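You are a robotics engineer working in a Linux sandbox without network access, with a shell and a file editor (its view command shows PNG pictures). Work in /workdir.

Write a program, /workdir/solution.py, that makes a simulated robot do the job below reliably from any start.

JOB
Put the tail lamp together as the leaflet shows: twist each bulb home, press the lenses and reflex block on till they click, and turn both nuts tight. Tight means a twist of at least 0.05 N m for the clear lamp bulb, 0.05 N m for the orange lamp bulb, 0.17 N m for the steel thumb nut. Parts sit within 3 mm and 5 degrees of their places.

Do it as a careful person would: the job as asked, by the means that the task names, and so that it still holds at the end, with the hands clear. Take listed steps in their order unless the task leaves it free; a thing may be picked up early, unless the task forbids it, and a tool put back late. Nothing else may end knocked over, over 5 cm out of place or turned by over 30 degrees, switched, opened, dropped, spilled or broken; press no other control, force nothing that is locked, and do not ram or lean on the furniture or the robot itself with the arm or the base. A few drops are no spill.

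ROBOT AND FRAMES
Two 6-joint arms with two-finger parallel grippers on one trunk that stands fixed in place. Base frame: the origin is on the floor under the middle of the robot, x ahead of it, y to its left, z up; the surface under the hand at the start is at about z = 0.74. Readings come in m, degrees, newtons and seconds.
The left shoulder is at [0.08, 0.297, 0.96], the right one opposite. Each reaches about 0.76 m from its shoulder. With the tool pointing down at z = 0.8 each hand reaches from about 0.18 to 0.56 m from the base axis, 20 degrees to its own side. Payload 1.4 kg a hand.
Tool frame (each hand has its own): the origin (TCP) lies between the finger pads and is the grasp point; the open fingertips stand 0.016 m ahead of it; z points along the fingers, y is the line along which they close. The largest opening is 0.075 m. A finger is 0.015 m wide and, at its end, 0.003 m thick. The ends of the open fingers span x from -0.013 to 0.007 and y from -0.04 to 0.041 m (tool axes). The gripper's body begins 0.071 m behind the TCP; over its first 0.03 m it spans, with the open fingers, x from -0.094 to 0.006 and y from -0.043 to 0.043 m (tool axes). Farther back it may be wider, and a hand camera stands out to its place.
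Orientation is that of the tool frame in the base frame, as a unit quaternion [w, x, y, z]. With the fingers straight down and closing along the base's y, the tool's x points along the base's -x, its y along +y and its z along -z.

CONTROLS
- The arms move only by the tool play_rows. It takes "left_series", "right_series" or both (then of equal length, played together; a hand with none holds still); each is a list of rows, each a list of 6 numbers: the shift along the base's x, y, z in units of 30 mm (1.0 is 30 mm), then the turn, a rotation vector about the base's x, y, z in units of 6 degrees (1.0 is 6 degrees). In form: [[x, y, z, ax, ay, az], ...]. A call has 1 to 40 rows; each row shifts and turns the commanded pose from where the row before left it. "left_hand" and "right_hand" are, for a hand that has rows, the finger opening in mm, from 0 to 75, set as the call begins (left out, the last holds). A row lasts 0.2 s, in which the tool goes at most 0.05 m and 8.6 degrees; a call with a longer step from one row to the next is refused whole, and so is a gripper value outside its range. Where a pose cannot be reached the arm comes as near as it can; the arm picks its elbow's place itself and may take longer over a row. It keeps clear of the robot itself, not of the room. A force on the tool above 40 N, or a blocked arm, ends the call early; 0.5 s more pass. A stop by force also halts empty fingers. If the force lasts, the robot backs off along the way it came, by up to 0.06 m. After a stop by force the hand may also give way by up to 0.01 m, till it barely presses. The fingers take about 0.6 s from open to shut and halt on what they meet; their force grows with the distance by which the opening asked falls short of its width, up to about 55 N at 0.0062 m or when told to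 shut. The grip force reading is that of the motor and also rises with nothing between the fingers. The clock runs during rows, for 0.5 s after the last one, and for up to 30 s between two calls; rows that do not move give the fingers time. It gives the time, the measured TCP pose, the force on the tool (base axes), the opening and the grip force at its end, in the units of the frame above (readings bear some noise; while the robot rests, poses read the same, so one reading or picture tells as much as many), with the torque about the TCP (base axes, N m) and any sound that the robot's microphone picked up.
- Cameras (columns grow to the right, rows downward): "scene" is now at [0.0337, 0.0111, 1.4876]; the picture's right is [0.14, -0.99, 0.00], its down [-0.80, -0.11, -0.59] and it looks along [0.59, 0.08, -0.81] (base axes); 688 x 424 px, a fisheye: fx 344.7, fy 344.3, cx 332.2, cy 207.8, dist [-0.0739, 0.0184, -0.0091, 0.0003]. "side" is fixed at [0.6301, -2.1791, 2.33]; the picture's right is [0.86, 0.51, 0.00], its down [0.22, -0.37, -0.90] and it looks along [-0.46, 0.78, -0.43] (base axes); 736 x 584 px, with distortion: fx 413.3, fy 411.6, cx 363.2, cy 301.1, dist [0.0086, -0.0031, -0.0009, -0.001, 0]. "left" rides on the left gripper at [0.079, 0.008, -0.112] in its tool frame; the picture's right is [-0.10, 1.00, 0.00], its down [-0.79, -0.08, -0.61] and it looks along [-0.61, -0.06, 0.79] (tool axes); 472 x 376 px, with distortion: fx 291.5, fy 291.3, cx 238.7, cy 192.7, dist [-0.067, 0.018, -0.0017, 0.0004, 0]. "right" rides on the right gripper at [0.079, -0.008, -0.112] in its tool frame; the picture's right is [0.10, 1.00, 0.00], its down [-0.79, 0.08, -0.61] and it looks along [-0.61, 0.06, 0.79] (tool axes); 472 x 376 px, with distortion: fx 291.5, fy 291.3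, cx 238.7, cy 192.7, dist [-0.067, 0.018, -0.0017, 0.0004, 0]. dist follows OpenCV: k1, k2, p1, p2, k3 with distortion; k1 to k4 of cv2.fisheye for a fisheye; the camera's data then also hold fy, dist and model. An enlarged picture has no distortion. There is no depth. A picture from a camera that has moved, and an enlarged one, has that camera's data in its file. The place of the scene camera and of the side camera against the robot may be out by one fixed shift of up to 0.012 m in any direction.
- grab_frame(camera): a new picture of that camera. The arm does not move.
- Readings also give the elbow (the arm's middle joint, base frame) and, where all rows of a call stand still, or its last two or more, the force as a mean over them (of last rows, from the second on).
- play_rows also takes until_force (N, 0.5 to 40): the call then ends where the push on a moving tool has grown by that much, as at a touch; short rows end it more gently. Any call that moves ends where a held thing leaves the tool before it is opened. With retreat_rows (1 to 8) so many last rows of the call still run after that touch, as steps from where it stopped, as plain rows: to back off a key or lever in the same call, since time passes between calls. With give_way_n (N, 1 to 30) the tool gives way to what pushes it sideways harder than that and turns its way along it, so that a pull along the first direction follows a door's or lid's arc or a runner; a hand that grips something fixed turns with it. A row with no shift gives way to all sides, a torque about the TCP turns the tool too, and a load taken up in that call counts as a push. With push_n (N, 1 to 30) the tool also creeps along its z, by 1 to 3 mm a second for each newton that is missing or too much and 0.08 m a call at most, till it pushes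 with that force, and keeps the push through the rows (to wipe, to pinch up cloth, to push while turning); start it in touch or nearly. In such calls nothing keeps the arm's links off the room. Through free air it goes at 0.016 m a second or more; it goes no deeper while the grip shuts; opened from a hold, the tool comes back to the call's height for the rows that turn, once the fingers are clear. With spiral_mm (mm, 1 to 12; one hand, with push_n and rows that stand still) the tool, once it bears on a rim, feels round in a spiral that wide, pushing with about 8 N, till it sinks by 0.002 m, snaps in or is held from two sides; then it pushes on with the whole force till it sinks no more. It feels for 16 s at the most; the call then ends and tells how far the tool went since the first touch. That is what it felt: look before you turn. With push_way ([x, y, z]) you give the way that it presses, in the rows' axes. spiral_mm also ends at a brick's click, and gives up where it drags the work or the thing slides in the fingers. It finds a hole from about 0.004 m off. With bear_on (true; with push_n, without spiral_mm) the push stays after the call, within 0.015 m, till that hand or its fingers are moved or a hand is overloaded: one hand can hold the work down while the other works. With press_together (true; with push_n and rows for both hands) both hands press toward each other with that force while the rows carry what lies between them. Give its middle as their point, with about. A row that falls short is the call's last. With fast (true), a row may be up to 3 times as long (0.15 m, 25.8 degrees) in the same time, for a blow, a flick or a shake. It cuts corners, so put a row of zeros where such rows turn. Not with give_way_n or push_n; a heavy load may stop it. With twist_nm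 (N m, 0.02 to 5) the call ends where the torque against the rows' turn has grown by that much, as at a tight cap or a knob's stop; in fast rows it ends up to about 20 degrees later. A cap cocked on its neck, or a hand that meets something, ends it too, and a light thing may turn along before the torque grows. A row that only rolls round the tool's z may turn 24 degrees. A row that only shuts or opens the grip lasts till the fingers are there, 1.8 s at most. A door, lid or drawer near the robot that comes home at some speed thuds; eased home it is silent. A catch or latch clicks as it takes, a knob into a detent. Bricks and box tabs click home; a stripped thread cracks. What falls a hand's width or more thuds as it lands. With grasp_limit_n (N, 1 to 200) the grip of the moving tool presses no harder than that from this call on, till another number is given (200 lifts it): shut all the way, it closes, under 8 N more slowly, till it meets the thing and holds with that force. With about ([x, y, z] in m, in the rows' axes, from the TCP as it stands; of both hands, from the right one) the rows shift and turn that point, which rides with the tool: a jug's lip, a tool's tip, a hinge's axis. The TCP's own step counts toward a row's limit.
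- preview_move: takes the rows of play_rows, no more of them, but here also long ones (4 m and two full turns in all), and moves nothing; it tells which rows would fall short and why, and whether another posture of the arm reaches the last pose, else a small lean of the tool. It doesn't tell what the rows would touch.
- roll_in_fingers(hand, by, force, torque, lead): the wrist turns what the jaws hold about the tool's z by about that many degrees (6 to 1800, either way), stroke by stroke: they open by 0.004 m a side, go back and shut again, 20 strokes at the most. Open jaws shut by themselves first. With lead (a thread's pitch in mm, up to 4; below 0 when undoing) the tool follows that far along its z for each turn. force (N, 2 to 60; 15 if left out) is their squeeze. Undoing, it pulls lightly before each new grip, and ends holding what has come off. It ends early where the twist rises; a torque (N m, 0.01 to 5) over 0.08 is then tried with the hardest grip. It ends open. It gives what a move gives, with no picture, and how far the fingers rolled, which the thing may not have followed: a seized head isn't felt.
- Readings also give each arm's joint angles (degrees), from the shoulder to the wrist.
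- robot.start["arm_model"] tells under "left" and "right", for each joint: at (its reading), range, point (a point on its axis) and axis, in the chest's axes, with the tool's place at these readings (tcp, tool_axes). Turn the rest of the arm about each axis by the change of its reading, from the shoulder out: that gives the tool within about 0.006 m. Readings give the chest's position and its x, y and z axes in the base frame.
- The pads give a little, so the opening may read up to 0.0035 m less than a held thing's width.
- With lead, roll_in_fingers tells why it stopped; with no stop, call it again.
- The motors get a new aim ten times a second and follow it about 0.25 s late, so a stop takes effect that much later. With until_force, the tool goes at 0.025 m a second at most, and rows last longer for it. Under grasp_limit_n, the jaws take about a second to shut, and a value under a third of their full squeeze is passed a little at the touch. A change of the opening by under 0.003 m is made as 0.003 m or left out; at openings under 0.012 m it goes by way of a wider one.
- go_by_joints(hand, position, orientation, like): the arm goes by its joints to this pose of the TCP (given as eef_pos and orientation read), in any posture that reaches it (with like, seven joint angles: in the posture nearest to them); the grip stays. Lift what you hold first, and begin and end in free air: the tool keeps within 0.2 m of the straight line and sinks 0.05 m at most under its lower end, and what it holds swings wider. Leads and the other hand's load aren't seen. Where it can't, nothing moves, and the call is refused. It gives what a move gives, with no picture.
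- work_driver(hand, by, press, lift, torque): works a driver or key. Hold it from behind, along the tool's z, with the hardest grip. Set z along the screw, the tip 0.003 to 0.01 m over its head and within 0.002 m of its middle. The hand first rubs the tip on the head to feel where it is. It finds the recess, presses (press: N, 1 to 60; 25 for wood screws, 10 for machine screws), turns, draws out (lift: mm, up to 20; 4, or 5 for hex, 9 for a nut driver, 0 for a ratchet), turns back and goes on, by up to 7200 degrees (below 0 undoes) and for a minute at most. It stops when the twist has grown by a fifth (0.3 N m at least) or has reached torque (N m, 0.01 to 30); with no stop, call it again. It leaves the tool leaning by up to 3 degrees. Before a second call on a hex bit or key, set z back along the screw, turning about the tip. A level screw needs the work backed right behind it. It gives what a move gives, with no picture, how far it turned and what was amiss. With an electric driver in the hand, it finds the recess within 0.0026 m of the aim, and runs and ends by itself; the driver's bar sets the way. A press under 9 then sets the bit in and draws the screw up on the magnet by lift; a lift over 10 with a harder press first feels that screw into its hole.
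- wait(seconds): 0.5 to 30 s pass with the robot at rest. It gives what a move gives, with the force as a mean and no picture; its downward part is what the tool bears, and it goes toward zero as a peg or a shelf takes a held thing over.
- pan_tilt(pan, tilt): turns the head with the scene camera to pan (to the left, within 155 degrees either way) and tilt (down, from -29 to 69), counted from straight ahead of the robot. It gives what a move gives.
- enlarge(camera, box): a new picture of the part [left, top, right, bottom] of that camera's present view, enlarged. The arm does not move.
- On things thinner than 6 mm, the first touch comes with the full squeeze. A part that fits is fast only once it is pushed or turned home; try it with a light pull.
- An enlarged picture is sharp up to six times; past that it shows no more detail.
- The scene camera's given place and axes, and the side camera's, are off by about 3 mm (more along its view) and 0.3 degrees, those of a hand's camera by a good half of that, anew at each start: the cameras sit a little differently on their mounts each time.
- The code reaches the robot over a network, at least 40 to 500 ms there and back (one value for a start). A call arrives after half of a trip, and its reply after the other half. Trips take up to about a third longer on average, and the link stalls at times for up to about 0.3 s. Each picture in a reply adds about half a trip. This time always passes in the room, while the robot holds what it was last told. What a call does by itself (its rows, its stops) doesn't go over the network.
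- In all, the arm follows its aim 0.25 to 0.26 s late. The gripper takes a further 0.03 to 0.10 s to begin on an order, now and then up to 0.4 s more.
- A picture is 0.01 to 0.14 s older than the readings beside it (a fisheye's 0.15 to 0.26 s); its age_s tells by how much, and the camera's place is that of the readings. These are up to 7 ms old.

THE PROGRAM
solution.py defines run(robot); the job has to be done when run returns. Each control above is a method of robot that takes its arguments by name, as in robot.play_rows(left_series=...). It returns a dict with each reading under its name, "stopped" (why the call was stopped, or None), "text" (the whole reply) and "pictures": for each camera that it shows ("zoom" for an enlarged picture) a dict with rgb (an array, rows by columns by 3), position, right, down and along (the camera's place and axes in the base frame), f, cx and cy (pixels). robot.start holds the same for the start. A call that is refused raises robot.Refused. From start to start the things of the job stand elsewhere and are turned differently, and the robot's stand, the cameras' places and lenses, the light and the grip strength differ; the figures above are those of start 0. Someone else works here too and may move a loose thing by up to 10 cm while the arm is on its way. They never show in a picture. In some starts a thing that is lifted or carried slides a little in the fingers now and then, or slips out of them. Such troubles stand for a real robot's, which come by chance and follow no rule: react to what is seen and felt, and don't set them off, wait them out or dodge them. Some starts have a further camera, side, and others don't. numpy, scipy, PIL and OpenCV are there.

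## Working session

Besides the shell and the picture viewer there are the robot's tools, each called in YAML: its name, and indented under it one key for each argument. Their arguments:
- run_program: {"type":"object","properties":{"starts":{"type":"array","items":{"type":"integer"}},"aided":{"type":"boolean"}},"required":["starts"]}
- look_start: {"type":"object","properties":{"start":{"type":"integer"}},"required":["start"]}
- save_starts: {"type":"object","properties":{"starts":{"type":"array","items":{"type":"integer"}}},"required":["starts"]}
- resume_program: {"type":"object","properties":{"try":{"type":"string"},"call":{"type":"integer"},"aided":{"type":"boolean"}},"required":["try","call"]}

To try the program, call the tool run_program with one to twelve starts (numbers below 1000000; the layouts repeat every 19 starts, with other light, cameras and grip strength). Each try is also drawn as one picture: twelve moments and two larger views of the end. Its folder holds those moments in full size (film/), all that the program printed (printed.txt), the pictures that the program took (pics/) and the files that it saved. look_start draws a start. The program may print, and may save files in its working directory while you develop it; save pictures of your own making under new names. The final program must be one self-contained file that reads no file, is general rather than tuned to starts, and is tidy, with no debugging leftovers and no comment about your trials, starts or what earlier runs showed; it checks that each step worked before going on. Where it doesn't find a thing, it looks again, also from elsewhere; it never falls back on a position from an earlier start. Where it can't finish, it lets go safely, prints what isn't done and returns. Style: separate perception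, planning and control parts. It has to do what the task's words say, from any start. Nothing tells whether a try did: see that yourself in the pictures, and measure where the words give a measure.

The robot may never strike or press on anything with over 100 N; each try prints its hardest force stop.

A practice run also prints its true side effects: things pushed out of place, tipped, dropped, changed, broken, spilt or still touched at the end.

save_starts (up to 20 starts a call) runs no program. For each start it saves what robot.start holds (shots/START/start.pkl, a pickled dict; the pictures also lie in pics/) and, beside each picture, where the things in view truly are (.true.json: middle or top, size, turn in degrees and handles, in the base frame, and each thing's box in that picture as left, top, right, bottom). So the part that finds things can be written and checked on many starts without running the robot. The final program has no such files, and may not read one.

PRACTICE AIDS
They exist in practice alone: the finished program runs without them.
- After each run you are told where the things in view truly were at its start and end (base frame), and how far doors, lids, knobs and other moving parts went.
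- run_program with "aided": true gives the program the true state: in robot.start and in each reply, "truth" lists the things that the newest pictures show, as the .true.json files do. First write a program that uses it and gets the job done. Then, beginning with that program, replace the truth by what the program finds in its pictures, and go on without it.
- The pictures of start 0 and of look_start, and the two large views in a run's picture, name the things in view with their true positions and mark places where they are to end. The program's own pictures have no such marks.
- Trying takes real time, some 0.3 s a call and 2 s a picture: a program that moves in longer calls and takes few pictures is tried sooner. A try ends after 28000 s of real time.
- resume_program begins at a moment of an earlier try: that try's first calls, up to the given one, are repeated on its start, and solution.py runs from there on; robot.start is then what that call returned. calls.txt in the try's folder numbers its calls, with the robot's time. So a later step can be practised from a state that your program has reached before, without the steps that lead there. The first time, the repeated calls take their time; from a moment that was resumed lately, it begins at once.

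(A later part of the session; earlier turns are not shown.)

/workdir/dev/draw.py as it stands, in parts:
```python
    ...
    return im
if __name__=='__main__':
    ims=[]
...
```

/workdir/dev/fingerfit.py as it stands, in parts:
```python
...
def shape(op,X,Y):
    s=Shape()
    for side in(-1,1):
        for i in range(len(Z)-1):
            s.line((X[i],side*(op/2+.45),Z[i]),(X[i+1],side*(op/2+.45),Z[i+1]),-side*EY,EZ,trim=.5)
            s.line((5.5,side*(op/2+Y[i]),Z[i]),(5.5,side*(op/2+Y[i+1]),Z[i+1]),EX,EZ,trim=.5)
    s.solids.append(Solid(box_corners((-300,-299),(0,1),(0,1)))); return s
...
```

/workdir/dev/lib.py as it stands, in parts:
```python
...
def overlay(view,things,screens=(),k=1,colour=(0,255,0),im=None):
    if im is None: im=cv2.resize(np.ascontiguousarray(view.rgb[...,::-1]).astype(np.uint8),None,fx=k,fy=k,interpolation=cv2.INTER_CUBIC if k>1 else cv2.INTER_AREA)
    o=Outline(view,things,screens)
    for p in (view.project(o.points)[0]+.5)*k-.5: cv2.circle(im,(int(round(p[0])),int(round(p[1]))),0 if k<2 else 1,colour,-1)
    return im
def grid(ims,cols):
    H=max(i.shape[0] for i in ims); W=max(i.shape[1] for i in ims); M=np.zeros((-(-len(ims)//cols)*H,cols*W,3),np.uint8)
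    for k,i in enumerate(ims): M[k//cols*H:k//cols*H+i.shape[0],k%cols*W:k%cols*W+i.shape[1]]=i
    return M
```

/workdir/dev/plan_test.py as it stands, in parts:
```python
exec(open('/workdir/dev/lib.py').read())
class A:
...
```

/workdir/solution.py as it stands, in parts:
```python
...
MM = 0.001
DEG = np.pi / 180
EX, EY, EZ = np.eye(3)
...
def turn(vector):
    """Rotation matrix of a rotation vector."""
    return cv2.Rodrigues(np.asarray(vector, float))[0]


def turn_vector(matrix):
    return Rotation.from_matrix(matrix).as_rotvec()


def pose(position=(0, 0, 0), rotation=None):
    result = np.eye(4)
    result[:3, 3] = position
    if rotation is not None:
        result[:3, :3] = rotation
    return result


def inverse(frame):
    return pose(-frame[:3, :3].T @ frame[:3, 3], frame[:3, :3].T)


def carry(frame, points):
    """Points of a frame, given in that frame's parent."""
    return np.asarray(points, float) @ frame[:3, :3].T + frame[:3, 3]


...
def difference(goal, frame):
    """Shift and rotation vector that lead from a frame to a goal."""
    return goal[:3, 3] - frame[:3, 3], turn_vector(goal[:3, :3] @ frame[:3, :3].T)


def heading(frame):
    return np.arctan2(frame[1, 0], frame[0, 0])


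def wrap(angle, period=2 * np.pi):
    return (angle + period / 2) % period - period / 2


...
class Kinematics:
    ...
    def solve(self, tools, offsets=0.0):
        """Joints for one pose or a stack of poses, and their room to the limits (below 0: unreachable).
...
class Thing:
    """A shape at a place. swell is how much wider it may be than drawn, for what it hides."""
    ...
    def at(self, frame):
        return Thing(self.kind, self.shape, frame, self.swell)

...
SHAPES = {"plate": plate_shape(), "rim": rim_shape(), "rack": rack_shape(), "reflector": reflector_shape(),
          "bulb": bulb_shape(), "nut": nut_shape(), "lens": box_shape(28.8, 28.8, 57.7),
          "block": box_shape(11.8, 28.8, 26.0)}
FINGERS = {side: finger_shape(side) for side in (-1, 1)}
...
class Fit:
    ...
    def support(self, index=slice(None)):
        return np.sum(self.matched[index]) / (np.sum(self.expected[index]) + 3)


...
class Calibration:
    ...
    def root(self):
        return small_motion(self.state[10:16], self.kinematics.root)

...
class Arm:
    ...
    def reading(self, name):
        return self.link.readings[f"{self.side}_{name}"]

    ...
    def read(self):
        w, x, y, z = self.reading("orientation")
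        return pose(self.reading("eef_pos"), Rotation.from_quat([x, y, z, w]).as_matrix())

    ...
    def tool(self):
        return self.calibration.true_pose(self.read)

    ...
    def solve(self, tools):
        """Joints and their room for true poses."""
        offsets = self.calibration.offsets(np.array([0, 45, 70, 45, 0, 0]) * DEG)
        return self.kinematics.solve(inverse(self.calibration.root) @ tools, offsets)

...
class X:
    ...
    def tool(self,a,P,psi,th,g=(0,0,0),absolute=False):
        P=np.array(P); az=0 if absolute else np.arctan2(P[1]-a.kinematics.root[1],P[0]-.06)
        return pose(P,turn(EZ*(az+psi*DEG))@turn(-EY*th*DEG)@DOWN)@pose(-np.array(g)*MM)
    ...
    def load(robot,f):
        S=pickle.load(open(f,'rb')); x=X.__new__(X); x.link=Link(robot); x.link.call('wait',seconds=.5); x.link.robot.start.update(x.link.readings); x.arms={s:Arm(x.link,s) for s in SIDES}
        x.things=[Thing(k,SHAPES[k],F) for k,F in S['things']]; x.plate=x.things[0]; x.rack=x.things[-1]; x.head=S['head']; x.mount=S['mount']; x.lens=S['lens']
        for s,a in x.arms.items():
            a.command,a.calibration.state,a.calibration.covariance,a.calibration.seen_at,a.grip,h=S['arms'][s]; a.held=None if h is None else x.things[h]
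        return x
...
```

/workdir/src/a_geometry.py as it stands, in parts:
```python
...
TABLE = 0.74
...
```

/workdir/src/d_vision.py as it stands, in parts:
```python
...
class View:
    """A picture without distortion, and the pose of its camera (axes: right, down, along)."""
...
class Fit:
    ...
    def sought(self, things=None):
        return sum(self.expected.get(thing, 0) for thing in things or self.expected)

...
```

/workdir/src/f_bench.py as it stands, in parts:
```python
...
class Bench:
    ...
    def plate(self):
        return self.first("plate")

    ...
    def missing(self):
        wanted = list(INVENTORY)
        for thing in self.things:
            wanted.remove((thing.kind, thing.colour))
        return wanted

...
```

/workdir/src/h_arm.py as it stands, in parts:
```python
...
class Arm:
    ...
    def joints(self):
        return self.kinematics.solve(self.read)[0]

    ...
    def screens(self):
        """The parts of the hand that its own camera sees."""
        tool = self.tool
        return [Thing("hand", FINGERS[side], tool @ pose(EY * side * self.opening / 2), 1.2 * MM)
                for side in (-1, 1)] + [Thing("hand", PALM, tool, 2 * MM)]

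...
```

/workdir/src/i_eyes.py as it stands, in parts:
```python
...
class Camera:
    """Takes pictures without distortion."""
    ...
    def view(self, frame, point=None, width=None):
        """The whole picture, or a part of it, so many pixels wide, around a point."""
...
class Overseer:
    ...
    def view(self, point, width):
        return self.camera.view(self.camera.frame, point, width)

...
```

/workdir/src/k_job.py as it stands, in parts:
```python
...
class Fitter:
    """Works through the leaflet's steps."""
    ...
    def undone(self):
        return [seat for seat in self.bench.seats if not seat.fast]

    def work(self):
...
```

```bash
        while bearing > stroke.end + 1e-6:
            if small_steps:
                goal = max(bearing - 2.5 * DEG, stroke.end)
                arm.follow(arc(bearing, goal, -1 * MM), pause=2)
                bearing, small_steps = goal, small_steps - 1
            elif arm.follow(arc(bearing, stroke.end, -1 * MM), twist_nm=0.12):
                bearing, small_steps = bearing + wrap(heading(arm.tool) + np.pi - bearing), 8
            else:
                bearing = stroke.end
            if arm.lag > tight_lag:
                return True, stroke.start - bearing
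        return False, stroke.start - bearing
E
cat > src/k_job.py <<'E'
# =============================================================================
# The job
# =============================================================================

PATIENCE = 8        # mishaps in a row, with no part made fast in between, before giving up
# For parts that are twisted: the opening between strokes, the stroke wanted, and the most that they may need.
TWISTS = {"bulb": (34 * MM, 110 * DEG, 300 * DEG), "nut": (30 * MM, 200 * DEG, 4000 * DEG)}


class Fitter:
    """Works through the leaflet's steps."""

    def __init__(self, robot):
        self.link, self.bench = Link(robot), Bench()
        self.overseer = Overseer(self.link, self.bench)
        self.hands = [Hand(self.link, self.bench, side) for side in SIDES]
        self.arms = [hand.arm for hand in self.hands]
        self.uncalibrated = list(self.hands)
        self.shunned = []       # poses of the tool in which something went amiss

    def undone(self):
        return [seat for seat in self.bench.seats if not seat.fast]

    def work(self):
        mishaps = 0
        while self.undone() and mishaps < PATIENCE:
            before = len(self.undone())
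            try:
                self.advance()
            except Mishap as mishap:
                print(f"Mishap: {mishap}.")
                mishaps += 1
                self.recover()
            mishaps *= len(self.undone()) >= before
        self.park()

    def advance(self):
        """Does the next thing that there is to do."""
        step = next(step for step in self.bench.steps if self.undone()[0] in step)
        filled = [seat for seat in step if seat.thing and not seat.fast]
        if not self.bench.plate:
            self.park()
            self.overseer.look_anew()
            if not self.bench.plate:
                raise Mishap("the back plate is not to be seen")
        elif self.uncalibrated:
            self.hand_of(self.uncalibrated[-1].arm).calibrate()
            self.uncalibrated.pop()
        elif filled:
            self.fasten(filled[0])
        else:
            self.fetch([seat for seat in step if not seat.thing])

    def park(self):
        for hand in self.hands:
            hand.park()

    def hand_of(self, arm):
        """The hand of an arm, with the other one out of its way."""
        hand, other = sorted(self.hands, key=lambda hand: hand.arm is not arm)
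        other.park()
        return hand

    def fetch(self, seats):
        """Brings a part one hop nearer to one of these seats."""
        self.park()
        self.overseer.take_stock()
        hop = plan_hop(self.bench, self.arms, seats, self.shunned)
        if hop is None:
            self.overseer.look_anew()
            raise Mishap(f"no part for the {seats[0].name} is in sight and in reach")
        hand = self.hand_of(hop.arm)
        self.shunned += [hop.thing.frame @ hop.take, hop.place @ hop.leave]
        hand.pick(hop)
        if hop.seat is None:
            hand.put_down(hop.place)
        else:
            hand.insert(hop.seat)
        if hop.seat in seats:
            hop.seat.thing = hop.thing
            hand.check_seated(hop.seat, hop.seat.levels.rest)
        del self.shunned[-2:]

    def fasten(self, seat):
        if seat.kind in TWISTS:
            self.twist_home(seat)
        elif seat.kind in ("lens", "block"):
            self.press_home(seat)
        seat.fast = True

    def twist_home(self, seat):
        opening, wanted, most = TWISTS[seat.kind]
        stroke = plan_stroke(self.bench, self.arms, seat.thing, opening, wanted)
        if stroke is None:
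            raise Mishap(f"there is no room to turn the {seat.name}")
        hand = self.hand_of(stroke.arm)
        hand.twist(seat, stroke, most)
        hand.check_seated(seat, seat.levels.home)

    def press_home(self, seat):
        thing = seat.thing
        plan = plan_press(self.bench, self.arms, thing, carry(thing.frame, EZ * thing.shape.corners[:, 2].max()))
        if plan is None:
            raise Mishap(f"there is no room to press the {seat.name}")
        if not self.hand_of(plan[0]).press(thing, plan[1]):
            raise Mishap(f"the {seat.name} does not click")
        thing.frame = shifted(thing.frame, EZ * (seat.levels.home - seat.levels.rest))

    def recover(self):
        """Frees the hands after a mishap."""
        for hand in self.hands:
            if not hand.parked:
                hand.arm.rise(40 * MM)


def run(robot):
    fitter = Fitter(robot)
    fitter.work()
    undone = ", ".join(seat.name for seat in fitter.undone())
    print(f"Not done: {undone}." if undone else "The tail lamp is put together.")
E
python - <<'E'
s=open('/workdir/src/g_plan.py').read()
s=s.replace('''    arm: "Arm"
    lean: float''','''    arm: "Arm"
    opening: float
    lean: float''').replace('Stroke(cost, arm, lean,','Stroke(cost, arm, opening, lean,')
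open('/workdir/src/g_plan.py','w').write(s)
E
head -30 runs/021_*/calls.txt | cut -c1-150 | head -12
```

```text
==> runs/021_start19/calls.txt <==
1 3.5 s play_rows
2 8.2 s play_rows
3 9.6 s pan_tilt
4 10.8 s wait
5 11.0 s grab_frame
6 11.3 s enlarge
7 11.7 s enlarge
8 12.0 s enlarge
9 12.4 s enlarge
10 12.8 s enlarge
11 13.1 s enlarge
```

```bash
cd /workdir && cat > dev/z_debug.py <<'E'
import os, sys, time, pickle, types, traceback, glob, re
np.set_printoptions(precision=1,suppress=True,linewidth=220); cv2.setNumThreads(1)
LOG=open('log.txt','w'); G=types.SimpleNamespace(n=0,clock=0,truth=[],depth=0,t0=time.time(),fitter=None,last=None)
def log(*a): print('%4d %5.0f'%(G.n,G.clock),' '*G.depth,*a,file=LOG,flush=True)
_shapes={('S',k):v for k,v in SHAPES.items()}; _shapes.update({('F',k):v for k,v in FINGERS.items()}); _shapes.update({('O',0):OPEN_FINGERS,('P',0):PALM})
_mod=types.ModuleType('sol'); sys.modules['sol']=_mod
for _k,_v in list(globals().items()):
    if isinstance(_v,type) and _v.__module__==Thing.__module__ and _v is not Thing: _v.__module__='sol'; setattr(_mod,_k,_v)
Thing.__module__='sol'; _mod.Thing=Thing
class _P(pickle.Pickler):
    def persistent_id(s,o):
        if isinstance(o,Shape): return next(k for k,v in _shapes.items() if v is o)
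        if o is G.robot: return ('R',0)
class _U(pickle.Unpickler):
    def persistent_load(s,k): return G.robot if k[0]=='R' else _shapes[k]
def wrapm(cls,name,before=None,after=None):
    f=getattr(cls,name)
    def g(self,*a,**k):
        if before: before(self,*a,**k); G.depth+=1
        try: r=f(self,*a,**k)
        except Mishap as e:
            if after: after(self,e,*a,**k)
            raise
        finally:
            if before: G.depth-=1
        if after: after(self,r,*a,**k)
        return r
    setattr(cls,name,g)
def _called(self,r,name,**k):
    G.n+=1
    if isinstance(r,Exception): log('REFUSED',r); return
    G.clock=r.get('clock',G.clock)
    if r.get('truth') and name in('enlarge','grab_frame'): G.truth=r['truth']['things'] if isinstance(r['truth'],dict) else r['truth']
    if r.get('stopped') or r.get('heard') or 'out of reach' in r['text']: log('!!',(r.get('stopped') or '')[:70],r.get('heard',''),[l for l in r['text'].split('\n') if 'out of reach' in l])
wrapm(Link,'call',None,_called)
def truth(thing,pos=None):
    if not G.truth: return ''
    pos=thing.middle if pos is None else pos; c=[x for x in G.truth if x['name'].endswith(thing.kind)]; pl=[x for x in G.truth if x['name'].endswith('plate')]
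    if not c: return ''
    x=min(c,key=lambda x:np.linalg.norm(np.array(x['centre'])-pos))
    if np.linalg.norm(np.array(x['centre'])-pos)>.05: return 'T far'
    if pl and thing.kind!='plate':
        P=G.fitter.bench.plate.frame; y=pl[0]['yaw']*DEG; y=heading(P)+wrap(y-heading(P),np.pi)
        return 'T%s tilt %s est%s'%(carry(inverse(pose([*pl[0]['centre'][:2],TABLE],turn(EZ*y))),x['centre'])*1e3,x['tilt'],carry(inverse(P),pos)*1e3)
    return 'T%s yaw %s'%(np.array(x['centre'])*1e3,x['yaw'])
_align=align; FITS=[]
def align(view,things,screens,leeways,searches=1):
    f=_align(view,things,screens,leeways,searches); FITS.append((f,leeways)); return f
def _dump(tag,o):
    os.makedirs('st',exist_ok=True); _P(open('st/%04d_%s.pkl'%(G.n,tag),'wb')).dump(o)
def _slim():
    r=G.fitter.link.readings
    for k in('pictures','truth','arm_model'): r.pop(k,None)
    return G.fitter
_view=Camera.view
def _v(self,frame,point=None,width=None):
    v=_view(self,frame,point,width); G.last=v; return v
Camera.view=_v
def _loc0(self,*a,**k): FITS.clear(); G.tool=self.arm.tool; G.grip=self.arm.grip; _dump('eye',(_slim(),self,a,k))
def _loc(self,r,focus,*a,**k):
    f,L=max(FITS,key=lambda x:x[0].support()+.3*x[0].support([focus])); A=self.arm; d,w=difference(A.tool,G.tool); B=turn(-EZ*A.joints[0])
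    log('locate',A.side[0],focus.kind,'x%d sup %.2f/%.2f n%d'%(len(FITS),f.support(),f.support([focus]),f.sought([focus])),B@d*1e3,B@w/DEG,'slide',(L[1].root@L[1].state)[[0,1,2,5]]/[MM,MM,MM,DEG],truth(focus) if a or k else '','FAIL' if r else '')
    print(G.n,A.side[0],f.support(),f.sought(),*A.aim,*A.joints,*A.tool[:3,3],*turn_vector(A.tool[:3,:3]),A.held is not None,file=CAL,flush=True)
wrapm(HandEye,'locate',_loc0,_loc); CAL=open('cal.txt','w')
def _ins(self,r,*a,**k):
    A=self.arm; d,w=difference(A.grip,G.grip); m=A.held.shape.middle
    log('inspect',A.held.kind,'x%d sup %.2f'%(len(FITS),max(f.support() for f,_ in FITS)),(carry(A.grip,m)-carry(G.grip,m))*1e3,w/DEG,'op %.1f'%(A.opening*1e3),truth(A.held,carry(A.tool@A.grip,m)),'FAIL' if r else '')
wrapm(HandEye,'inspect',_loc0,_ins)
wrapm(HandEye,'learn_mount',None,lambda s,r:log('mount',s.mount[:3,3]*1e3,'%.2f'%FITS[-1][0].support()))
def _lean(T): return round(float(np.arctan2(-T[2,0],-T[2,2])/DEG))
wrapm(Hand,'pick',lambda s,h:log('PICK',s.arm.side,h.thing.colour,h.thing.kind,h.thing.middle*1e3,'lean',_lean(h.thing.frame@h.take),'>',_lean(h.place@h.leave),h.seat.name if h.seat else h.place[:2,3]*1e3,'cost %.1f'%h.cost,'q',s.arm.solve(h.thing.frame@h.take)[0]/DEG))
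for _n in('insert','put_down','press','twist','calibrate','check_seated','seat_rim','drag','_pass_mouth'):
    if hasattr(Hand,_n): wrapm(Hand,_n,lambda s,*a,_n=_n,**k:log(_n.upper(),s.arm.side,*[x.name for x in a if isinstance(x,Seat)],*['lean %.0f %.0f..%.0f'%(x.lean/DEG,x.start/DEG,x.end/DEG) for x in a if isinstance(x,Stroke)]))
def _ci(s,r,focus,local,heights,tol,spot=PAD,**k):
    A=s.arm; g=focus.frame@local; log('close_in ->',turn(-EZ*A.joints[0])@(carry(A.tool,spot)-carry(g,spot))*1e3,difference(A.tool,g)[1]/DEG)
wrapm(Hand,'close_in',None,_ci)
wrapm(Hand,'_stroke',None,lambda s,r,*a:log('stroke',r if isinstance(r,Exception) else (r[0],round(r[1]/DEG)),'lag %.1f op %.1f'%(s.arm.lag/DEG,s.arm.opening*1e3),s.arm.reading('wrist_torque')))
wrapm(Arm,'press',None,lambda s,r,f:log('press',f,s.reading('ft_force')))
for _n in('take_stock','look_anew'): wrapm(Overseer,_n,lambda s:(setattr(G,'n0',G.n),_dump('scene',_slim())),lambda s,r,_n=_n:log(_n,'calls',G.n-G.n0,'missing',s.bench.missing(),'head',s.camera.frame[:3,3]*1e3,'real %.0f cpu %.0f'%(time.time()-G.t0,time.process_time())))
wrapm(Bench,'forget',lambda s,t:log('FORGET',t.colour,t.kind,t.middle*1e3))
class _Stop(Exception): pass
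def _adv(s):
    _dump('state',_slim())
    if s.bench.plate and not s.uncalibrated:
        for x in s.bench.seats:
            if x.kind in CONFIG.get('skip',()) or x.name in CONFIG.get('skip',()): x.fast=True
    if not s.undone() or s.undone()[0].kind==CONFIG.get('stop') or time.time()-G.t0>CONFIG.get('real',4000) or os.path.exists('/workdir/STOP'): raise _Stop
def _adv1(s,r):
    if isinstance(r,Exception):
        log('MISHAP',r); G.mis=getattr(G,'mis',0)+1
        if G.mis>=CONFIG.get('mishaps',99): raise _Stop
wrapm(Fitter,'advance',_adv,_adv1)
def run(robot):
    G.robot=robot
    if robot.start.get('clock',1)>0:
        d,n=CONFIG['resume']; G.n=n; G.fitter=_U(open('/workdir/runs/%s/st/%04d_state.pkl'%(d,n),'rb')).load()
    else: G.fitter=Fitter(robot)
    try: G.fitter.work()
    except _Stop: pass
    except Exception: log(traceback.format_exc()); print('CRASH')
    log('END undone',[x.name for x in G.fitter.undone()],'real %.0f cpu %.0f'%(time.time()-G.t0,time.process_time()))
E
cat > dev/dbg.py <<'E'
import sys,glob
# usage: dbg.py "stop='lens',mishaps=1" : debug build
src='\n\n\n'.join(open(f).read().strip('\n') for f in sorted(glob.glob('/workdir/src/*.py'))+['/workdir/dev/z_debug.py'])+'\nCONFIG=dict(%s)\n'%''.join(sys.argv[1:])
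compile(src,'s','exec'); open('/workdir/solution.py','w').write(src)
E
python dev/dbg.py "stop='lens',mishaps=1" && python dev/plan_test.py 0
```

```text
0 15s/4 16 |ref L15>15(0) L20>20(0) L25>25(1) L30>30(1) |bul L40>-40(2)~l100/25 |bul L45>-35(2)~l100/20 L45>-35(2)~l100/35 L35>-45(3)~r100/40 |len R35>35(1)!r30 R50>50(4)!l25 R15>15t L35>35(2)!l20 R35>35t L35>35(2)!l5 |blo R-10>-10(2)!r25 |rim R45>45(3) |nut NONE~NONE NONE~NONE
```

run_program:
  starts: [20,21]
  aided: true

```text
start 20: the program ran to its end; ended at 195 s after 127 calls; force stops 0; side effects: tl reflector is still touched; picture: runs/024_start20/film.png
truly, at the start (base frame, m): lamp back plate middle [0.532, -0.021, 0.758], turned -90.0 degrees; lamp reflector middle [0.373, 0.093, 0.751], turned -57.0 degrees; lamp reflector middle [0.419, 0.292, 0.751], turned 114.0 degrees; lamp reflector middle [0.672, 0.253, 0.751], turned 114.0 degrees; lamp rim middle [0.638, 0.011, 0.746], turned -93.0 degrees; clear lamp bulb middle [0.451, -0.212, 0.751], turned 155.0 degrees; orange lamp bulb middle [0.371, -0.205, 0.751], turned -162.0 degrees; clear lamp bulb middle [0.376, 0.198, 0.751], turned -174.0 degrees; clear lamp bulb middle [0.503, 0.285, 0.751], turned -98.0 degrees; red lens middle [0.604, -0.344, 0.769], turned -19.0 degrees; orange lens middle [0.456, -0.29, 0.769], turned -86.0 degrees; clear lens middle [0.446, -0.416, 0.769], turned 56.0 degrees; red lens middle [0.659, -0.254, 0.769], turned 102.0 degrees; red reflex block middle [0.402, -0.092, 0.753], turned 118.0 degrees; steel thumb nut middle [0.538, 0.224, 0.748], turned -67.0 degrees; steel thumb nut middle [0.464, 0.231, 0.748], turned -175.0 degrees
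truly, at the end (base frame, m): lamp back plate middle [0.532, -0.021, 0.758], turned -90.0 degrees; lamp reflector middle [0.531, -0.101, 0.769], turned -86.0 degrees; lamp reflector middle [0.532, 0.091, 0.769], turned 96.0 degrees; lamp reflector middle [0.534, -0.038, 0.779], turned 71.0 degrees; lamp rim middle [0.638, 0.011, 0.746], turned -93.0 degrees; clear lamp bulb middle [0.451, -0.212, 0.751], turned 155.0 degrees; orange lamp bulb middle [0.371, -0.205, 0.751], turned -162.0 degrees; clear lamp bulb middle [0.376, 0.198, 0.751], turned -174.0 degrees; clear lamp bulb middle [0.503, 0.285, 0.751], turned -98.0 degrees; red lens middle [0.604, -0.344, 0.769], turned -19.0 degrees; orange lens middle [0.456, -0.29, 0.769], turned -86.0 degrees; clear lens middle [0.446, -0.416, 0.769], turned 56.0 degrees; red lens middle [0.659, -0.254, 0.769], turned 102.0 degrees; red reflex block middle [0.402, -0.092, 0.753], turned 118.0 degrees; steel thumb nut middle [0.538, 0.224, 0.748], turned -67.0 degrees; steel thumb nut middle [0.464, 0.231, 0.748], turned -175.0 degrees

start 21: the program ran to its end; ended at 85 s after 34 calls; force stops 0; side effects: none; picture: runs/024_start21/film.png
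truly, at the start (base frame, m): lamp back plate middle [0.545, -0.119, 0.758], turned -89.0 degrees; lamp reflector middle [0.657, 0.176, 0.751], turned 0.0 degrees; lamp reflector middle [0.389, 0.147, 0.751], turned 49.0 degrees; lamp reflector middle [0.58, 0.21, 0.751], turned 64.0 degrees; lamp reflector middle [0.44, 0.242, 0.751], turned 97.0 degrees; lamp rim middle [0.643, -0.134, 0.746], turned -90.0 degrees; clear lamp bulb middle [0.358, -0.284, 0.751], turned -131.0 degrees; orange lamp bulb middle [0.469, -0.085, 0.751], turned 128.0 degrees; clear lamp bulb middle [0.353, -0.066, 0.751], turned -142.0 degrees; clear lamp bulb middle [0.371, -0.15, 0.751], turned -65.0 degrees; red lens middle [0.504, -0.399, 0.769], turned -27.0 degrees; orange lens middle [0.445, -0.227, 0.769], turned -151.0 degrees; clear lens middle [0.41, -0.424, 0.769], turned 116.0 degrees; red lens middle [0.602, -0.416, 0.769], turned -174.0 degrees; red reflex block middle [0.438, -0.319, 0.753], turned 60.0 degrees; steel thumb nut middle [0.572, 0.322, 0.748], turned -30.0 degrees
truly, at the end (base frame, m): lamp back plate middle [0.545, -0.119, 0.758], turned -89.0 degrees; lamp reflector middle [0.657, 0.176, 0.751], turned 0.0 degrees; lamp reflector middle [0.372, 0.073, 0.751], turned 51.0 degrees; lamp reflector middle [0.58, 0.21, 0.751], turned 64.0 degrees; lamp reflector middle [0.44, 0.242, 0.751], turned 97.0 degrees; lamp rim middle [0.643, -0.134, 0.746], turned -90.0 degrees; clear lamp bulb middle [0.353, -0.066, 0.751], turned -142.0 degrees; red lens middle [0.504, -0.399, 0.769], turned -27.0 degrees; clear lens middle [0.41, -0.424, 0.769], turned 116.0 degrees; red lens middle [0.602, -0.416, 0.769], turned -174.0 degrees; red reflex block middle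 [0.438, -0.319, 0.753], turned 60.0 degrees; steel thumb nut middle [0.572, 0.322, 0.748], turned -30.0 degrees; steel thumb nut middle [0.719, 0.236, 0.748], turned 179.0 degrees
```

```bash
cd /workdir && for d in runs/024*; do echo $d; head -70 $d/log.txt | cut -c1-190; done
```

```text
runs/024_start20
  13    17   look_anew calls 11 missing [] head [  40.2    0.6 1470.7] real 20 cpu 5
  13    17   CALIBRATE right
  15    32    mount [  81.5   -9.9 -114.5] 0.96
  16    32    locate r plate x1 sup 0.92/0.91 n561 [16.  -3.3  2.5] [-0.2 -2.  -1.6] slide [0.  1.3 0.  0. ]  
  18    35    locate r plate x1 sup 0.94/0.90 n548 [-0.5  1.2 -0.1] [-0.2 -0.   0.1] slide [-0.5  1.   0.   0.1]  
  20    38    locate r plate x1 sup 0.94/0.92 n605 [ 0.6 -0.5 -0.5] [-0.3  0.2  0. ] slide [ 0.6 -1.5  0.   0. ]  
  21    46   CALIBRATE left
  23    54    mount [  81.6    6.3 -112.4] 0.94
  24    54    locate l plate x1 sup 0.91/0.84 n508 [10.5 13.4  3. ] [ 0.7  0.3 -0.3] slide [-0.3 -1.8  0.  -0.1]  
  26    57    locate l plate x1 sup 0.90/0.90 n678 [ 0.9  1.7 -3.2] [ 0.1 -0.3  0.1] slide [0.9 0.  0.  0.2]  
  28    60    locate l plate x1 sup 0.91/0.88 n592 [ 0.  -0.5  0.9] [-0.   0.5  0.1] slide [-1.  -1.2  0.  -0.2]  
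  31    69   take_stock calls 2 missing [] head [  40.2    0.6 1470.7] real 51 cpu 7
  31    69   PICK left grey reflector [434.9 296.9 751.3] lean 20 > 20 STOP reflector cost 3.5 q [ -0.5  29.  122.4   8.6  -0.7   1.7]
  33    77    locate l reflector x1 sup 0.88/0.77 n155 [ 1.9 -1.5  2.3] [-0.3 -0.1  0.2] slide [-0.2 -0.1  0.   0.1]  
  35    79    locate l reflector x1 sup 0.83/0.76 n151 [ 0.4 -2.   0.1] [ 0.2 -0.1 -0. ] slide [ 0.2 -0.4  0.  -0. ]  
  35    79    close_in -> [ 0.6 -1.4 25.3] [-0.1  0.2  0.3]
  37    81    locate l reflector x1 sup 0.84/0.79 n148 [ 0.2  0.1 -0.2] [-0.  -0.2  0. ] slide [-0.1 -0.4  0.   0. ]  
  39    83    locate l reflector x1 sup 0.87/0.85 n144 [-0.3  1.5  0.4] [ 0.2 -0.   0.3] slide [0.3 0.1 0.  0. ]  
  41    84    locate l reflector x1 sup 0.86/0.85 n144 [-0.5 -0.3  0.3] [ 0.1 -0.1  0.1] slide [-0.  0.  0.  0.]  
  41    84    close_in -> [-0.8 -0.3 -0.1] [ 0.2 -0.3  0.4]
  44    87    inspect reflector x1 sup 0.93 [ 0.5  0.  -1.4] [-0.9 -0.9  0.3] op 48.8 T[-312. -112.   34.] tilt 0 est[-318.  -120.3   39.4] 
  44    87   INSERT left STOP reflector
  46    92    locate l plate x4 sup 0.85/0.87 n802 [ 4.7 -0.4 -1.9] [-0.3 -0.5 -0.6] slide [-2.5  1.2  0.   0.3]  
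  47    92    inspect reflector x1 sup 0.98 [ 0.1  0.  -0.1] [-0.1  0.   0. ] op 48.8 T[-108.    9.   65.] tilt 1 est[-108.2    8.9   65.3] 
  47    92    _PASS_MOUTH left
  49    95     locate l plate x1 sup 0.84/0.88 n709 [ 1.  -0.3  0. ] [ 0.  -0.3 -0.1] slide [ 0.1  0.   0.  -0. ]  
  51    96     locate l plate x1 sup 0.84/0.87 n701 [-0.2 -2.  -0. ] [ 0.   0.1 -0.1] slide [0.1 0.1 0.  0. ]  
  51    96     close_in -> [ 0.3 -0.5 34.9] [ 0.3  0.2 -0.4]
  53    98     locate l plate x1 sup 0.85/0.89 n697 [0.2 0.9 0.3] [-0.1 -0.2  0. ] slide [-0.1  0.2  0.   0. ]  
  54    98     inspect reflector x2 sup 0.86 [ 0.8  0.  -1. ] [ 0.1  0.6 -0. ] op 48.8 T[-113.    0.   38.] tilt 1 est[-113.1   -1.    38.4] 
  56   100    locate l plate x1 sup 0.85/0.89 n696 [-0.1  0.4 -0.1] [0.  0.  0.1] slide [-0.2  0.1  0.   0. ]  
  58   103   CHECK_SEATED left STOP reflector
  59   103    locate l reflector x1 sup 0.85/0.80 n118 [-2.1 -0.1 -0.5] [-0.  -0.   0.1] slide [0.1 0.6 0.5 0. ] T[-113.    0.   29.] tilt 0 est[-112.3    0.2   29.5] 
  62   112   take_stock calls 2 missing [] head [  40.2    0.6 1470.7] real 89 cpu 10
  62   112   PICK right grey reflector [386.1  97.1 751.3] lean 20 > 20 TAIL reflector cost 3.6 q [50.9 54.7 74.4 30.9  0.1 -0.3]
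  65   123    locate r reflector x1 sup 0.89/0.94 n148 [-1.4 -2.5  0.8] [-0.2  0.1  0.2] slide [ 1.4  0.1  0.  -0.8]  
  67   125    locate r reflector x1 sup 0.91/0.90 n150 [ 0.  -1.8  0.7] [ 0.1  0.  -0.1] slide [0.  0.1 0.  0. ]  
  69   126    locate r reflector x1 sup 0.90/0.87 n147 [-0.  -0.3 -0.6] [ 0.   0.1 -0. ] slide [ 0.  -0.1  0.   0. ]  
  69   126    close_in -> [-0.3 -0.5 24.5] [-0.2 -0.   0.2]
  71   128    locate r reflector x1 sup 0.89/0.88 n146 [-0.1 -0.2  0.5] [-0.2 -0.  -0.1] slide [-0.2 -0.1  0.   0.1]  
  73   130    locate r reflector x1 sup 0.89/0.85 n145 [-0.  2.  0.] [ 0.1 -0.   0.2] slide [0.1 0.1 0.  0.1]  
  73   130    close_in -> [-0.4  0.3 -0.5] [-0.1 -0.2 -0.1]
  76   133    inspect reflector x1 sup 0.94 [ 0.5  0.3 -0.1] [-0.3 -0.4  0.1] op 48.0 T[-114. -159.   34.] tilt 0 est[-108.6 -166.1   39. ] 
  76   133   INSERT right TAIL reflector
  78   136    locate r plate x1 sup 0.88/0.89 n789 [ 3.   1.5 -1.4] [-0.3 -0.7 -0.2] slide [-2.5 -0.8  0.   0.9]  
  79   136    inspect reflector x1 sup 0.97 [ 0.1 -0.  -0.2] [ 0.1  0.  -0. ] op 48.0 T[76.  4. 63.] tilt 1 est[76.3  3.2 63.6] 
  79   136    _PASS_MOUTH right
  81   138     locate r plate x1 sup 0.88/0.88 n712 [0.6 1.2 0.3] [-0.  -0.3  0.2] slide [0.1 0.1 0.  0.1]  
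  81   138     close_in -> [ 0.1  0.5 35.5] [ 0.  -0.2 -0. ]
  83   140     locate r plate x1 sup 0.88/0.90 n710 [0.4 0.2 0.1] [0.1 0.  0. ] slide [0.2 0.2 0.  0.1]  
  84   140     inspect reflector x1 sup 0.89 [ 0.1  0.  -0.1] [ 0.   0.3 -0. ] op 48.0 T[79.  1. 43.] tilt 1 est[79.6  0.2 43.3] 
  86   142    locate r plate x1 sup 0.89/0.89 n712 [ 0.1 -1.   0.6] [ 0.  -0.1 -0.1] slide [0.2 0.3 0.  0. ]  
  88   144    locate r plate x1 sup 0.88/0.89 n726 [ 0.9 -0.1 -0. ] [-0.1  0.   0. ] slide [ 0.3  0.4  0.  -0. ]  
  90   148   CHECK_SEATED right TAIL reflector
  91   148    locate r reflector x1 sup 0.88/0.81 n135 [-0.9  2.5 -1.2] [-0.   0.2  0. ] slide [ 0.1 -0.4  0.6 -0. ] T[80. -1. 29.] tilt 0 est[80.  -0.1 29.4] 
  94   156   take_stock calls 2 missing [] head [  40.2    0.6 1470.7] real 129 cpu 12
  94   156   PICK left grey reflector [687.3 257.6 751.3] lean 40 > 40 BACK reflector cost 4.7 q [-4.7 63.  65.7 11.4  2.6 -3.7]
  96   165    locate l reflector x1 sup 0.91/0.84 n129 [-2.   0.9  2.6] [-0.3  0.5 -0.1] slide [ 0.  -0.2  0.  -0.2]  
  98   167    locate l reflector x1 sup 0.91/0.81 n116 [-0.2  2.   1.3] [-0.2  0.2  0. ] slide [0.2 0.  0.  0. ]  
 100   168    locate l reflector x1 sup 0.87/0.74 n116 [-0.2 -0.4 -0.8] [ 0.1  0.2 -0. ] slide [0.1 0.  0.  0. ]  
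 100   168    close_in -> [ 0.1 -1.1 25.4] [-0.1  0.2 -0.2]
 102   170    locate l reflector x1 sup 0.94/0.88 n99 [ 0.  -2.3  0.8] [-0.  -0.  -0.1] slide [ 0.1  0.2  0.  -0. ]  
 104   172    locate l reflector x1 sup 0.96/0.92 n98 [-0.3  1.5 -0.3] [ 0.1 -0.1  0.1] slide [ 0.2 -0.1  0.   0.1]  
 104   172    close_in -> [-1.  -0.3 -0.3] [-0.1 -0.3  0.1]
 107   175    inspect reflector x1 sup 0.81 [ 1.7  0.  -2. ] [-0.  -0.9  0. ] op 48.5 T[-274.  140.   32.] tilt 1 est[-275.1  136.3   37.9] 
 107   175   INSERT left BACK reflector
 109   178    locate l plate x1 sup 0.83/0.81 n603 [ 0.8  2.8 -2.5] [ 0.4 -0.6 -0.6] slide [ 0.3 -1.2  0.  -0.3]  
 110   178    inspect reflector x1 sup 0.85 [-0.1 -0.4  0.2] [ 0.2  0.  -0.3] op 48.5 T[11.  4. 57.] tilt 1 est[10.7  3.5 57.5] 
 110   178    _PASS_MOUTH left
 112   180     locate l plate x1 sup 0.81/0.81 n568 [0.5 1.4 0.8] [ 0.  -0.1 -0. ] slide [ 0.1 -0.1  0.  -0. ]  
runs/024_start21
  13    15   look_anew calls 11 missing [] head [  39.7   -6.3 1473.4] real 20 cpu 6
  13    15   CALIBRATE right
  15    32    mount [  82.4   -7.4 -114.5] 0.96
  16    32    locate r plate x1 sup 0.96/0.94 n625 [  7.  -15.3  -0.1] [-1.3  0.1  3.9] slide [-0.4  1.4  0.   0. ]  
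  18    36    locate r plate x1 sup 0.95/0.92 n550 [0.5 0.5 0.1] [-0.1  0.1  0.1] slide [-0.3  0.8  0.   0. ]  
  20    39    locate r plate x1 sup 0.93/0.95 n699 [ 1.3 -1.3 -0.3] [-0.3  0.3 -0.1] slide [ 0.3 -2.   0.   0.2]  
  21    47   CALIBRATE left
  23    56    mount [  76.9    6.7 -109.1] 0.96
  24    56    locate l plate x1 sup 0.90/0.85 n438 [13.5  3.   2.4] [1.7 0.7 2.7] slide [ 0.3 -1.9  0.  -0.2]  
  26    59    locate l plate x1 sup 0.89/0.79 n481 [ 0.3 -2.3  0.1] [-0.  -0.1 -0. ] slide [ 1.1 -0.1  0.  -0. ]  
  28    63    locate l plate x1 sup 0.91/0.88 n436 [ 1.   1.4 -0.5] [-0.   0.1  0. ] slide [-1.2 -0.2  0.   0. ]  
  31    72   take_stock calls 2 missing [] head [  39.7   -6.3 1473.4] real 52 cpu 7
  31    72   PICK right grey reflector [397.8 137.1 751.3] lean 25 > 25 TAIL reflector cost 3.8 q [53.8 60.4 64.3 30.3 -1.6  3.5]
  34    84     locate r reflector x4 sup 0.55/0.10 n135 [0. 0. 0.] [0. 0. 0.] slide [-0.1  0.3  0.  -0. ]  FAIL
  34    84   MISHAP the reflector does not show where it should be
  34    84  END undone ['STOP reflector', 'TURN reflector', 'BACK reflector', 'TAIL reflector', 'TURN bulb', 'STOP bulb', 'BACK bulb', 'TAIL bulb', 'STOP lens', 'TURN lens', 'BACK lens', 'TA
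```

```bash
cd /workdir && tail -n +71 runs/024_start20/log.txt | cut -c1-190
```

```text
 114   182     locate l plate x4 sup 0.78/0.77 n542 [ 0.2 -2.9 -0.3] [ 0.2  0.  -0.2] slide [ 0.1  0.1  0.  -0.1]  
 116   184     locate l plate x4 sup 0.78/0.78 n535 [-0.1  0.3 -0.6] [ 0.  0. -0.] slide [ 0.1 -0.   0.  -0.1]  
 118   186     locate l plate x4 sup 0.78/0.77 n541 [ 0.3 -0.6  0.4] [ 0. -0. -0.] slide [-0.  -0.1  0.   0. ]  
 118   186     close_in -> [-0.  -0.3 33.3] [0.3 0.  0.2]
 120   188     locate l plate x4 sup 0.78/0.77 n538 [0.3 0.9 0.6] [-0.1 -0.1  0. ] slide [ 0.1 -0.2  0.   0. ]  
 121   188     inspect reflector x2 sup 0.85 [ 3.4 -0.1 -4.7] [-0.2  1.2  0.2] op 48.5 T[16.  0. 43.] tilt 1 est[12.7 -4.6 44. ] 
 123   190    locate l plate x4 sup 0.76/0.74 n534 [0.1 0.8 0.7] [-0.  -0.1 -0. ] slide [ 0.2 -0.1  0.   0.1]  
 125   193    locate l plate x4 sup 0.76/0.72 n543 [ 0.3 -0.1  0.6] [-0.  0. -0.] slide [ 0.3 -0.2  0.  -0.1]  
 127   195    locate l plate x4 sup 0.75/0.72 n547 [0.2 0.9 0.3] [-0.1 -0.1  0.1] slide [ 0.2 -0.1  0.   0. ]  
 127   195   MISHAP the reflector sticks on its way down
 127   195  END undone ['TURN reflector', 'BACK reflector', 'TURN bulb', 'STOP bulb', 'BACK bulb', 'TAIL bulb', 'STOP lens', 'TURN lens', 'BACK lens', 'TAIL lens', 'reflex block', 'lamp rim'
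```

```bash
cd /workdir && cat runs/024_start20/pics/121_zoom.json; echo; cat > dev/replay.py <<'E'
exec(open('/workdir/dev/lib.py').read())
import types
_shapes={('S',k):v for k,v in SHAPES.items()}; _shapes.update({('F',k):v for k,v in FINGERS.items()}); _shapes.update({('O',0):OPEN_FINGERS,('P',0):PALM})
class _U(pickle.Unpickler):
    def persistent_load(s,k): return None if k[0]=='R' else _shapes[k]
    def find_class(s,m,n): return globals()[n] if m=='sol' else super().find_class(m,n)
def rdir(r): return glob.glob('/workdir/runs/%s'%r.replace(':','_start'))[0]
def state(r,n,tag='eye'): return _U(open('%s/st/%04d_%s.pkl'%(rdir(r),n,tag),'rb')).load()
def picture(r,n):
    p=json.load(open('%s/pics/%03d_zoom.json'%(rdir(r),n))); p['rgb']=cv2.imread('%s/pics/%03d_zoom.png'%(rdir(r),n))[...,::-1]; return p
def eye_at(r,n):
    """fitter, eye, args of the picture taken in call n"""
    f,e,a,k=state(r,n-1); p=picture(r,n); e.camera.view=lambda frame,*a,**k: View(p,frame); return f,e,a,k
def show(f,e,k=1.5):
    A=e.arm; v=e.view(); held=[A.held.at(A.tool@A.grip)] if A.held else []
    im=overlay(v,[t for t in f.bench.things if t is not A.held],A.screens()+held,k)
    return overlay(v,held,A.screens(),k,(0,0,255),im) if held else im
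def kind_of(r,n):
    return next(l.split()[2] for l in open(rdir(r)+'/log.txt') if l[:4].strip()==str(n) and l.split()[2] in('locate','inspect'))
if __name__=='__main__':
    ims=[]; r=sys.argv[1]; ns=[a for a in sys.argv[2:] if a.isdigit() or ':' in a]
    for n in ns:
        if ':' in n: r=n; continue
        n=int(n); f,e,a,k=eye_at(r,n)
        try: getattr(e,kind_of(r,n))(*a,**k)
        except Mishap as m: print(n,m)
        sc=1.1 if len(ns)>2 else 1.5
        im=cv2.resize(np.ascontiguousarray(e.view().rgb[...,::-1]),None,fx=sc,fy=sc) if 'raw' in sys.argv else show(f,e,sc); cv2.putText(im,str(n),(5,20),0,.6,(0,255,255),1); ims.append(im)
    cv2.imwrite('/workdir/view/a.png',grid(ims,min(3,len(ims))))
E
python dev/replay.py 024:20 47 54 110 118 121 127
```

```text
cat: runs/024_start20/pics/121_zoom.json: No such file or directory
Traceback (most recent call last):
  File "/workdir/dev/replay.py", line 24, in <module>
    n=int(n); f,e,a,k=eye_at(r,n)
                      ~~~~~~^^^^^
  File "/workdir/dev/replay.py", line 13, in eye_at
    f,e,a,k=state(r,n-1); p=picture(r,n); e.camera.view=lambda frame,*a,**k: View(p,frame); return f,e,a,k
                            ~~~~~~~^^^^^
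  File "/workdir/dev/replay.py", line 10, in picture
    p=json.load(open('%s/pics/%03d_zoom.json'%(rdir(r),n))); p['rgb']=cv2.imread('%s/pics/%03d_zoom.png'%(rdir(r),n))[...,::-1]; return p
                ~~~~^^^^^^^^^^^^^^^^^^^^^^^^^^^^^^^^^^^^^^
FileNotFoundError: [Errno 2] No such file or directory: '/workdir/runs/024_start20/pics/047_zoom.json'
```

View /workdir/view/a.png

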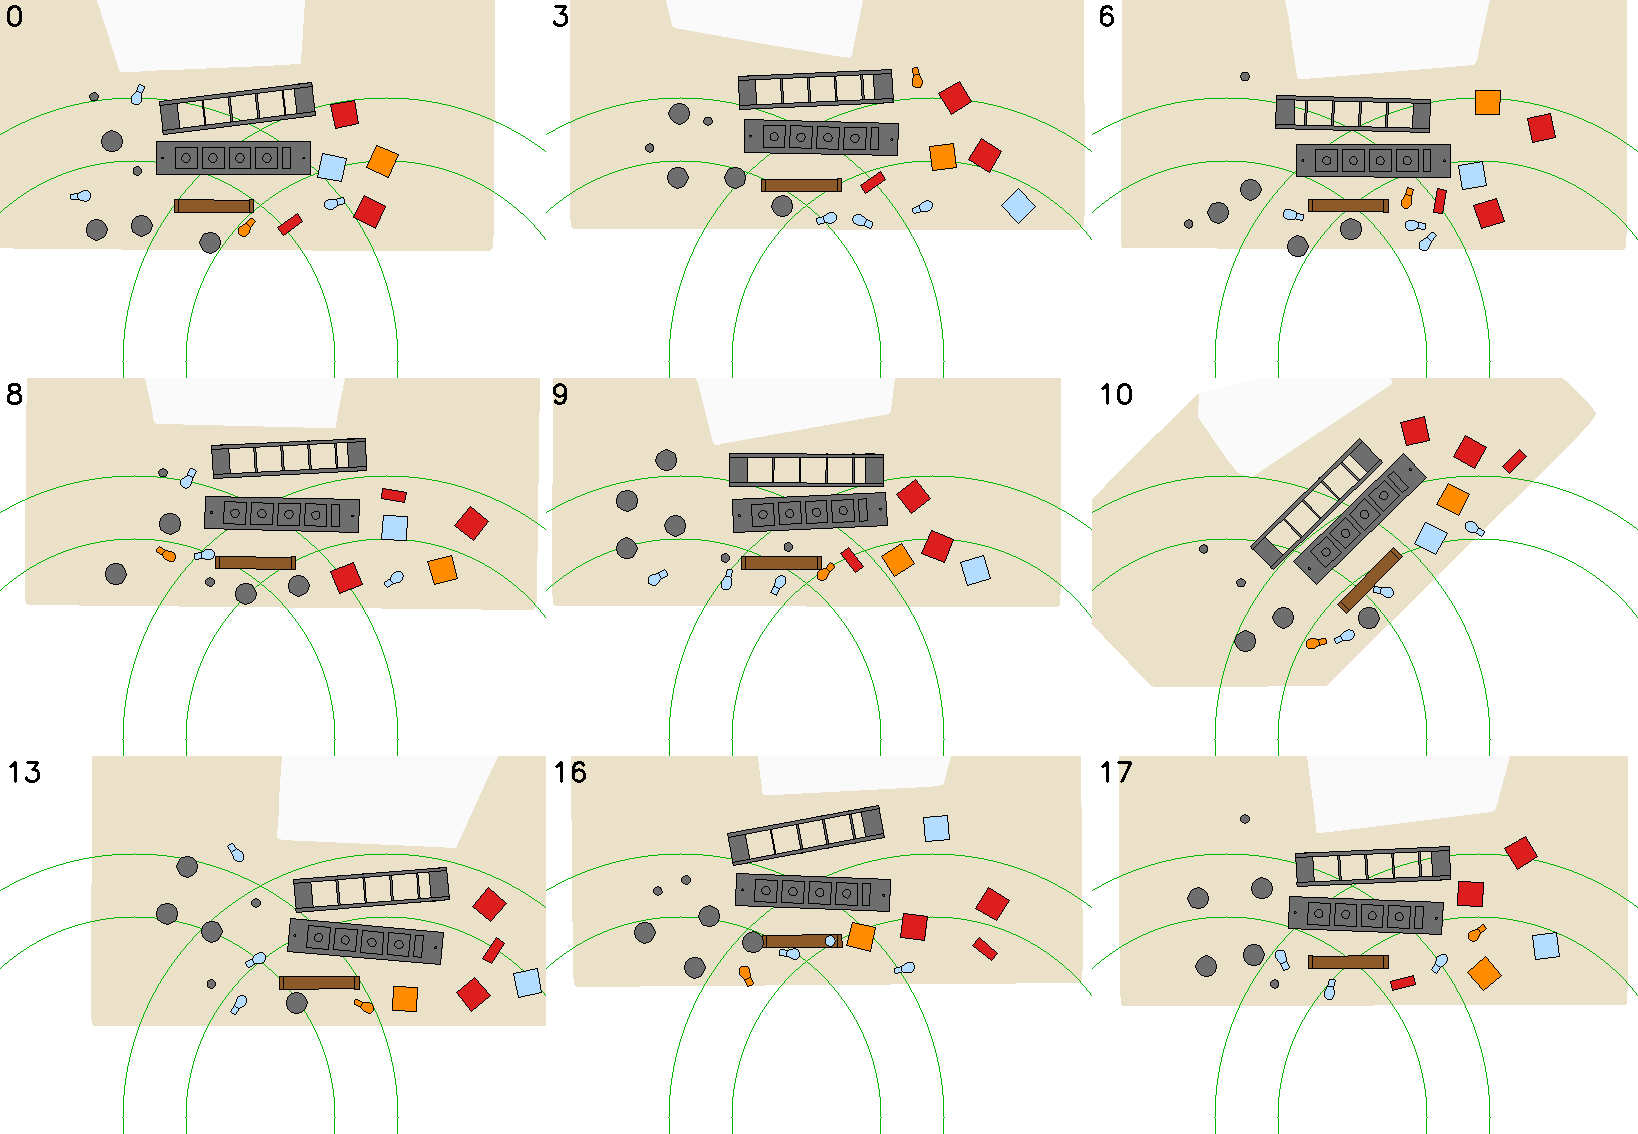

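```bash
cd /workdir && rm view/a.png; ls runs/024_start20/pics | grep png | tr '\n' ' ' | sed 's/_zoom.png//g'; du -sh runs/024_start20/*
```

```text
000_left.png 000_right.png 000_scene.png 007_scene.png 008 009 010 011 012 013 014 015 018 019 021 024 029 030 032 035 038 039 042 044 046 049 051 054 057 058 060 062 065 066 068 072 075 076 080 082 084 087 089 092 095 096 098 100 101 103 106 109 112 113 116 118 120 122 124 128 130 131 133 135 138 140 142 143 145 147 150 24K	runs/024_start20/cal.txt
4.0K	runs/024_start20/calls.txt
3.3M	runs/024_start20/film
1.6M	runs/024_start20/film.png
8.0K	runs/024_start20/log.txt
22M	runs/024_start20/pics
0	runs/024_start20/printed.txt
108K	runs/024_start20/solution.py
1.4M	runs/024_start20/st
```

```bash
cd /workdir && python - <<'E'
s=open('dev/replay.py').read()
s=s.replace('''    p=json.load(open('%s/pics/%03d_zoom.json'%(rdir(r),n))); p['rgb']=cv2.imread('%s/pics/%03d_zoom.png'%(rdir(r),n))[...,::-1]; return p''','''    f=index(r)[n]; p=json.load(open(f)); p['rgb']=cv2.imread(f[:-4]+'png')[...,::-1]; return p
@functools.cache
def index(r):
    ns=[int(l.split()[0]) for l in open(rdir(r)+'/calls.txt') if l.split()[-1]=='enlarge']; fs=sorted(glob.glob(rdir(r)+'/pics/*_zoom.json'),key=lambda f:int(os.path.basename(f).split('_')[0]))
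    return dict(zip(ns[::-1],fs[::-1]))''')
open('dev/replay.py','w').write(s)
E
python dev/replay.py 024:20 47 54 110 118 121 127
```

```text
(no output)
```

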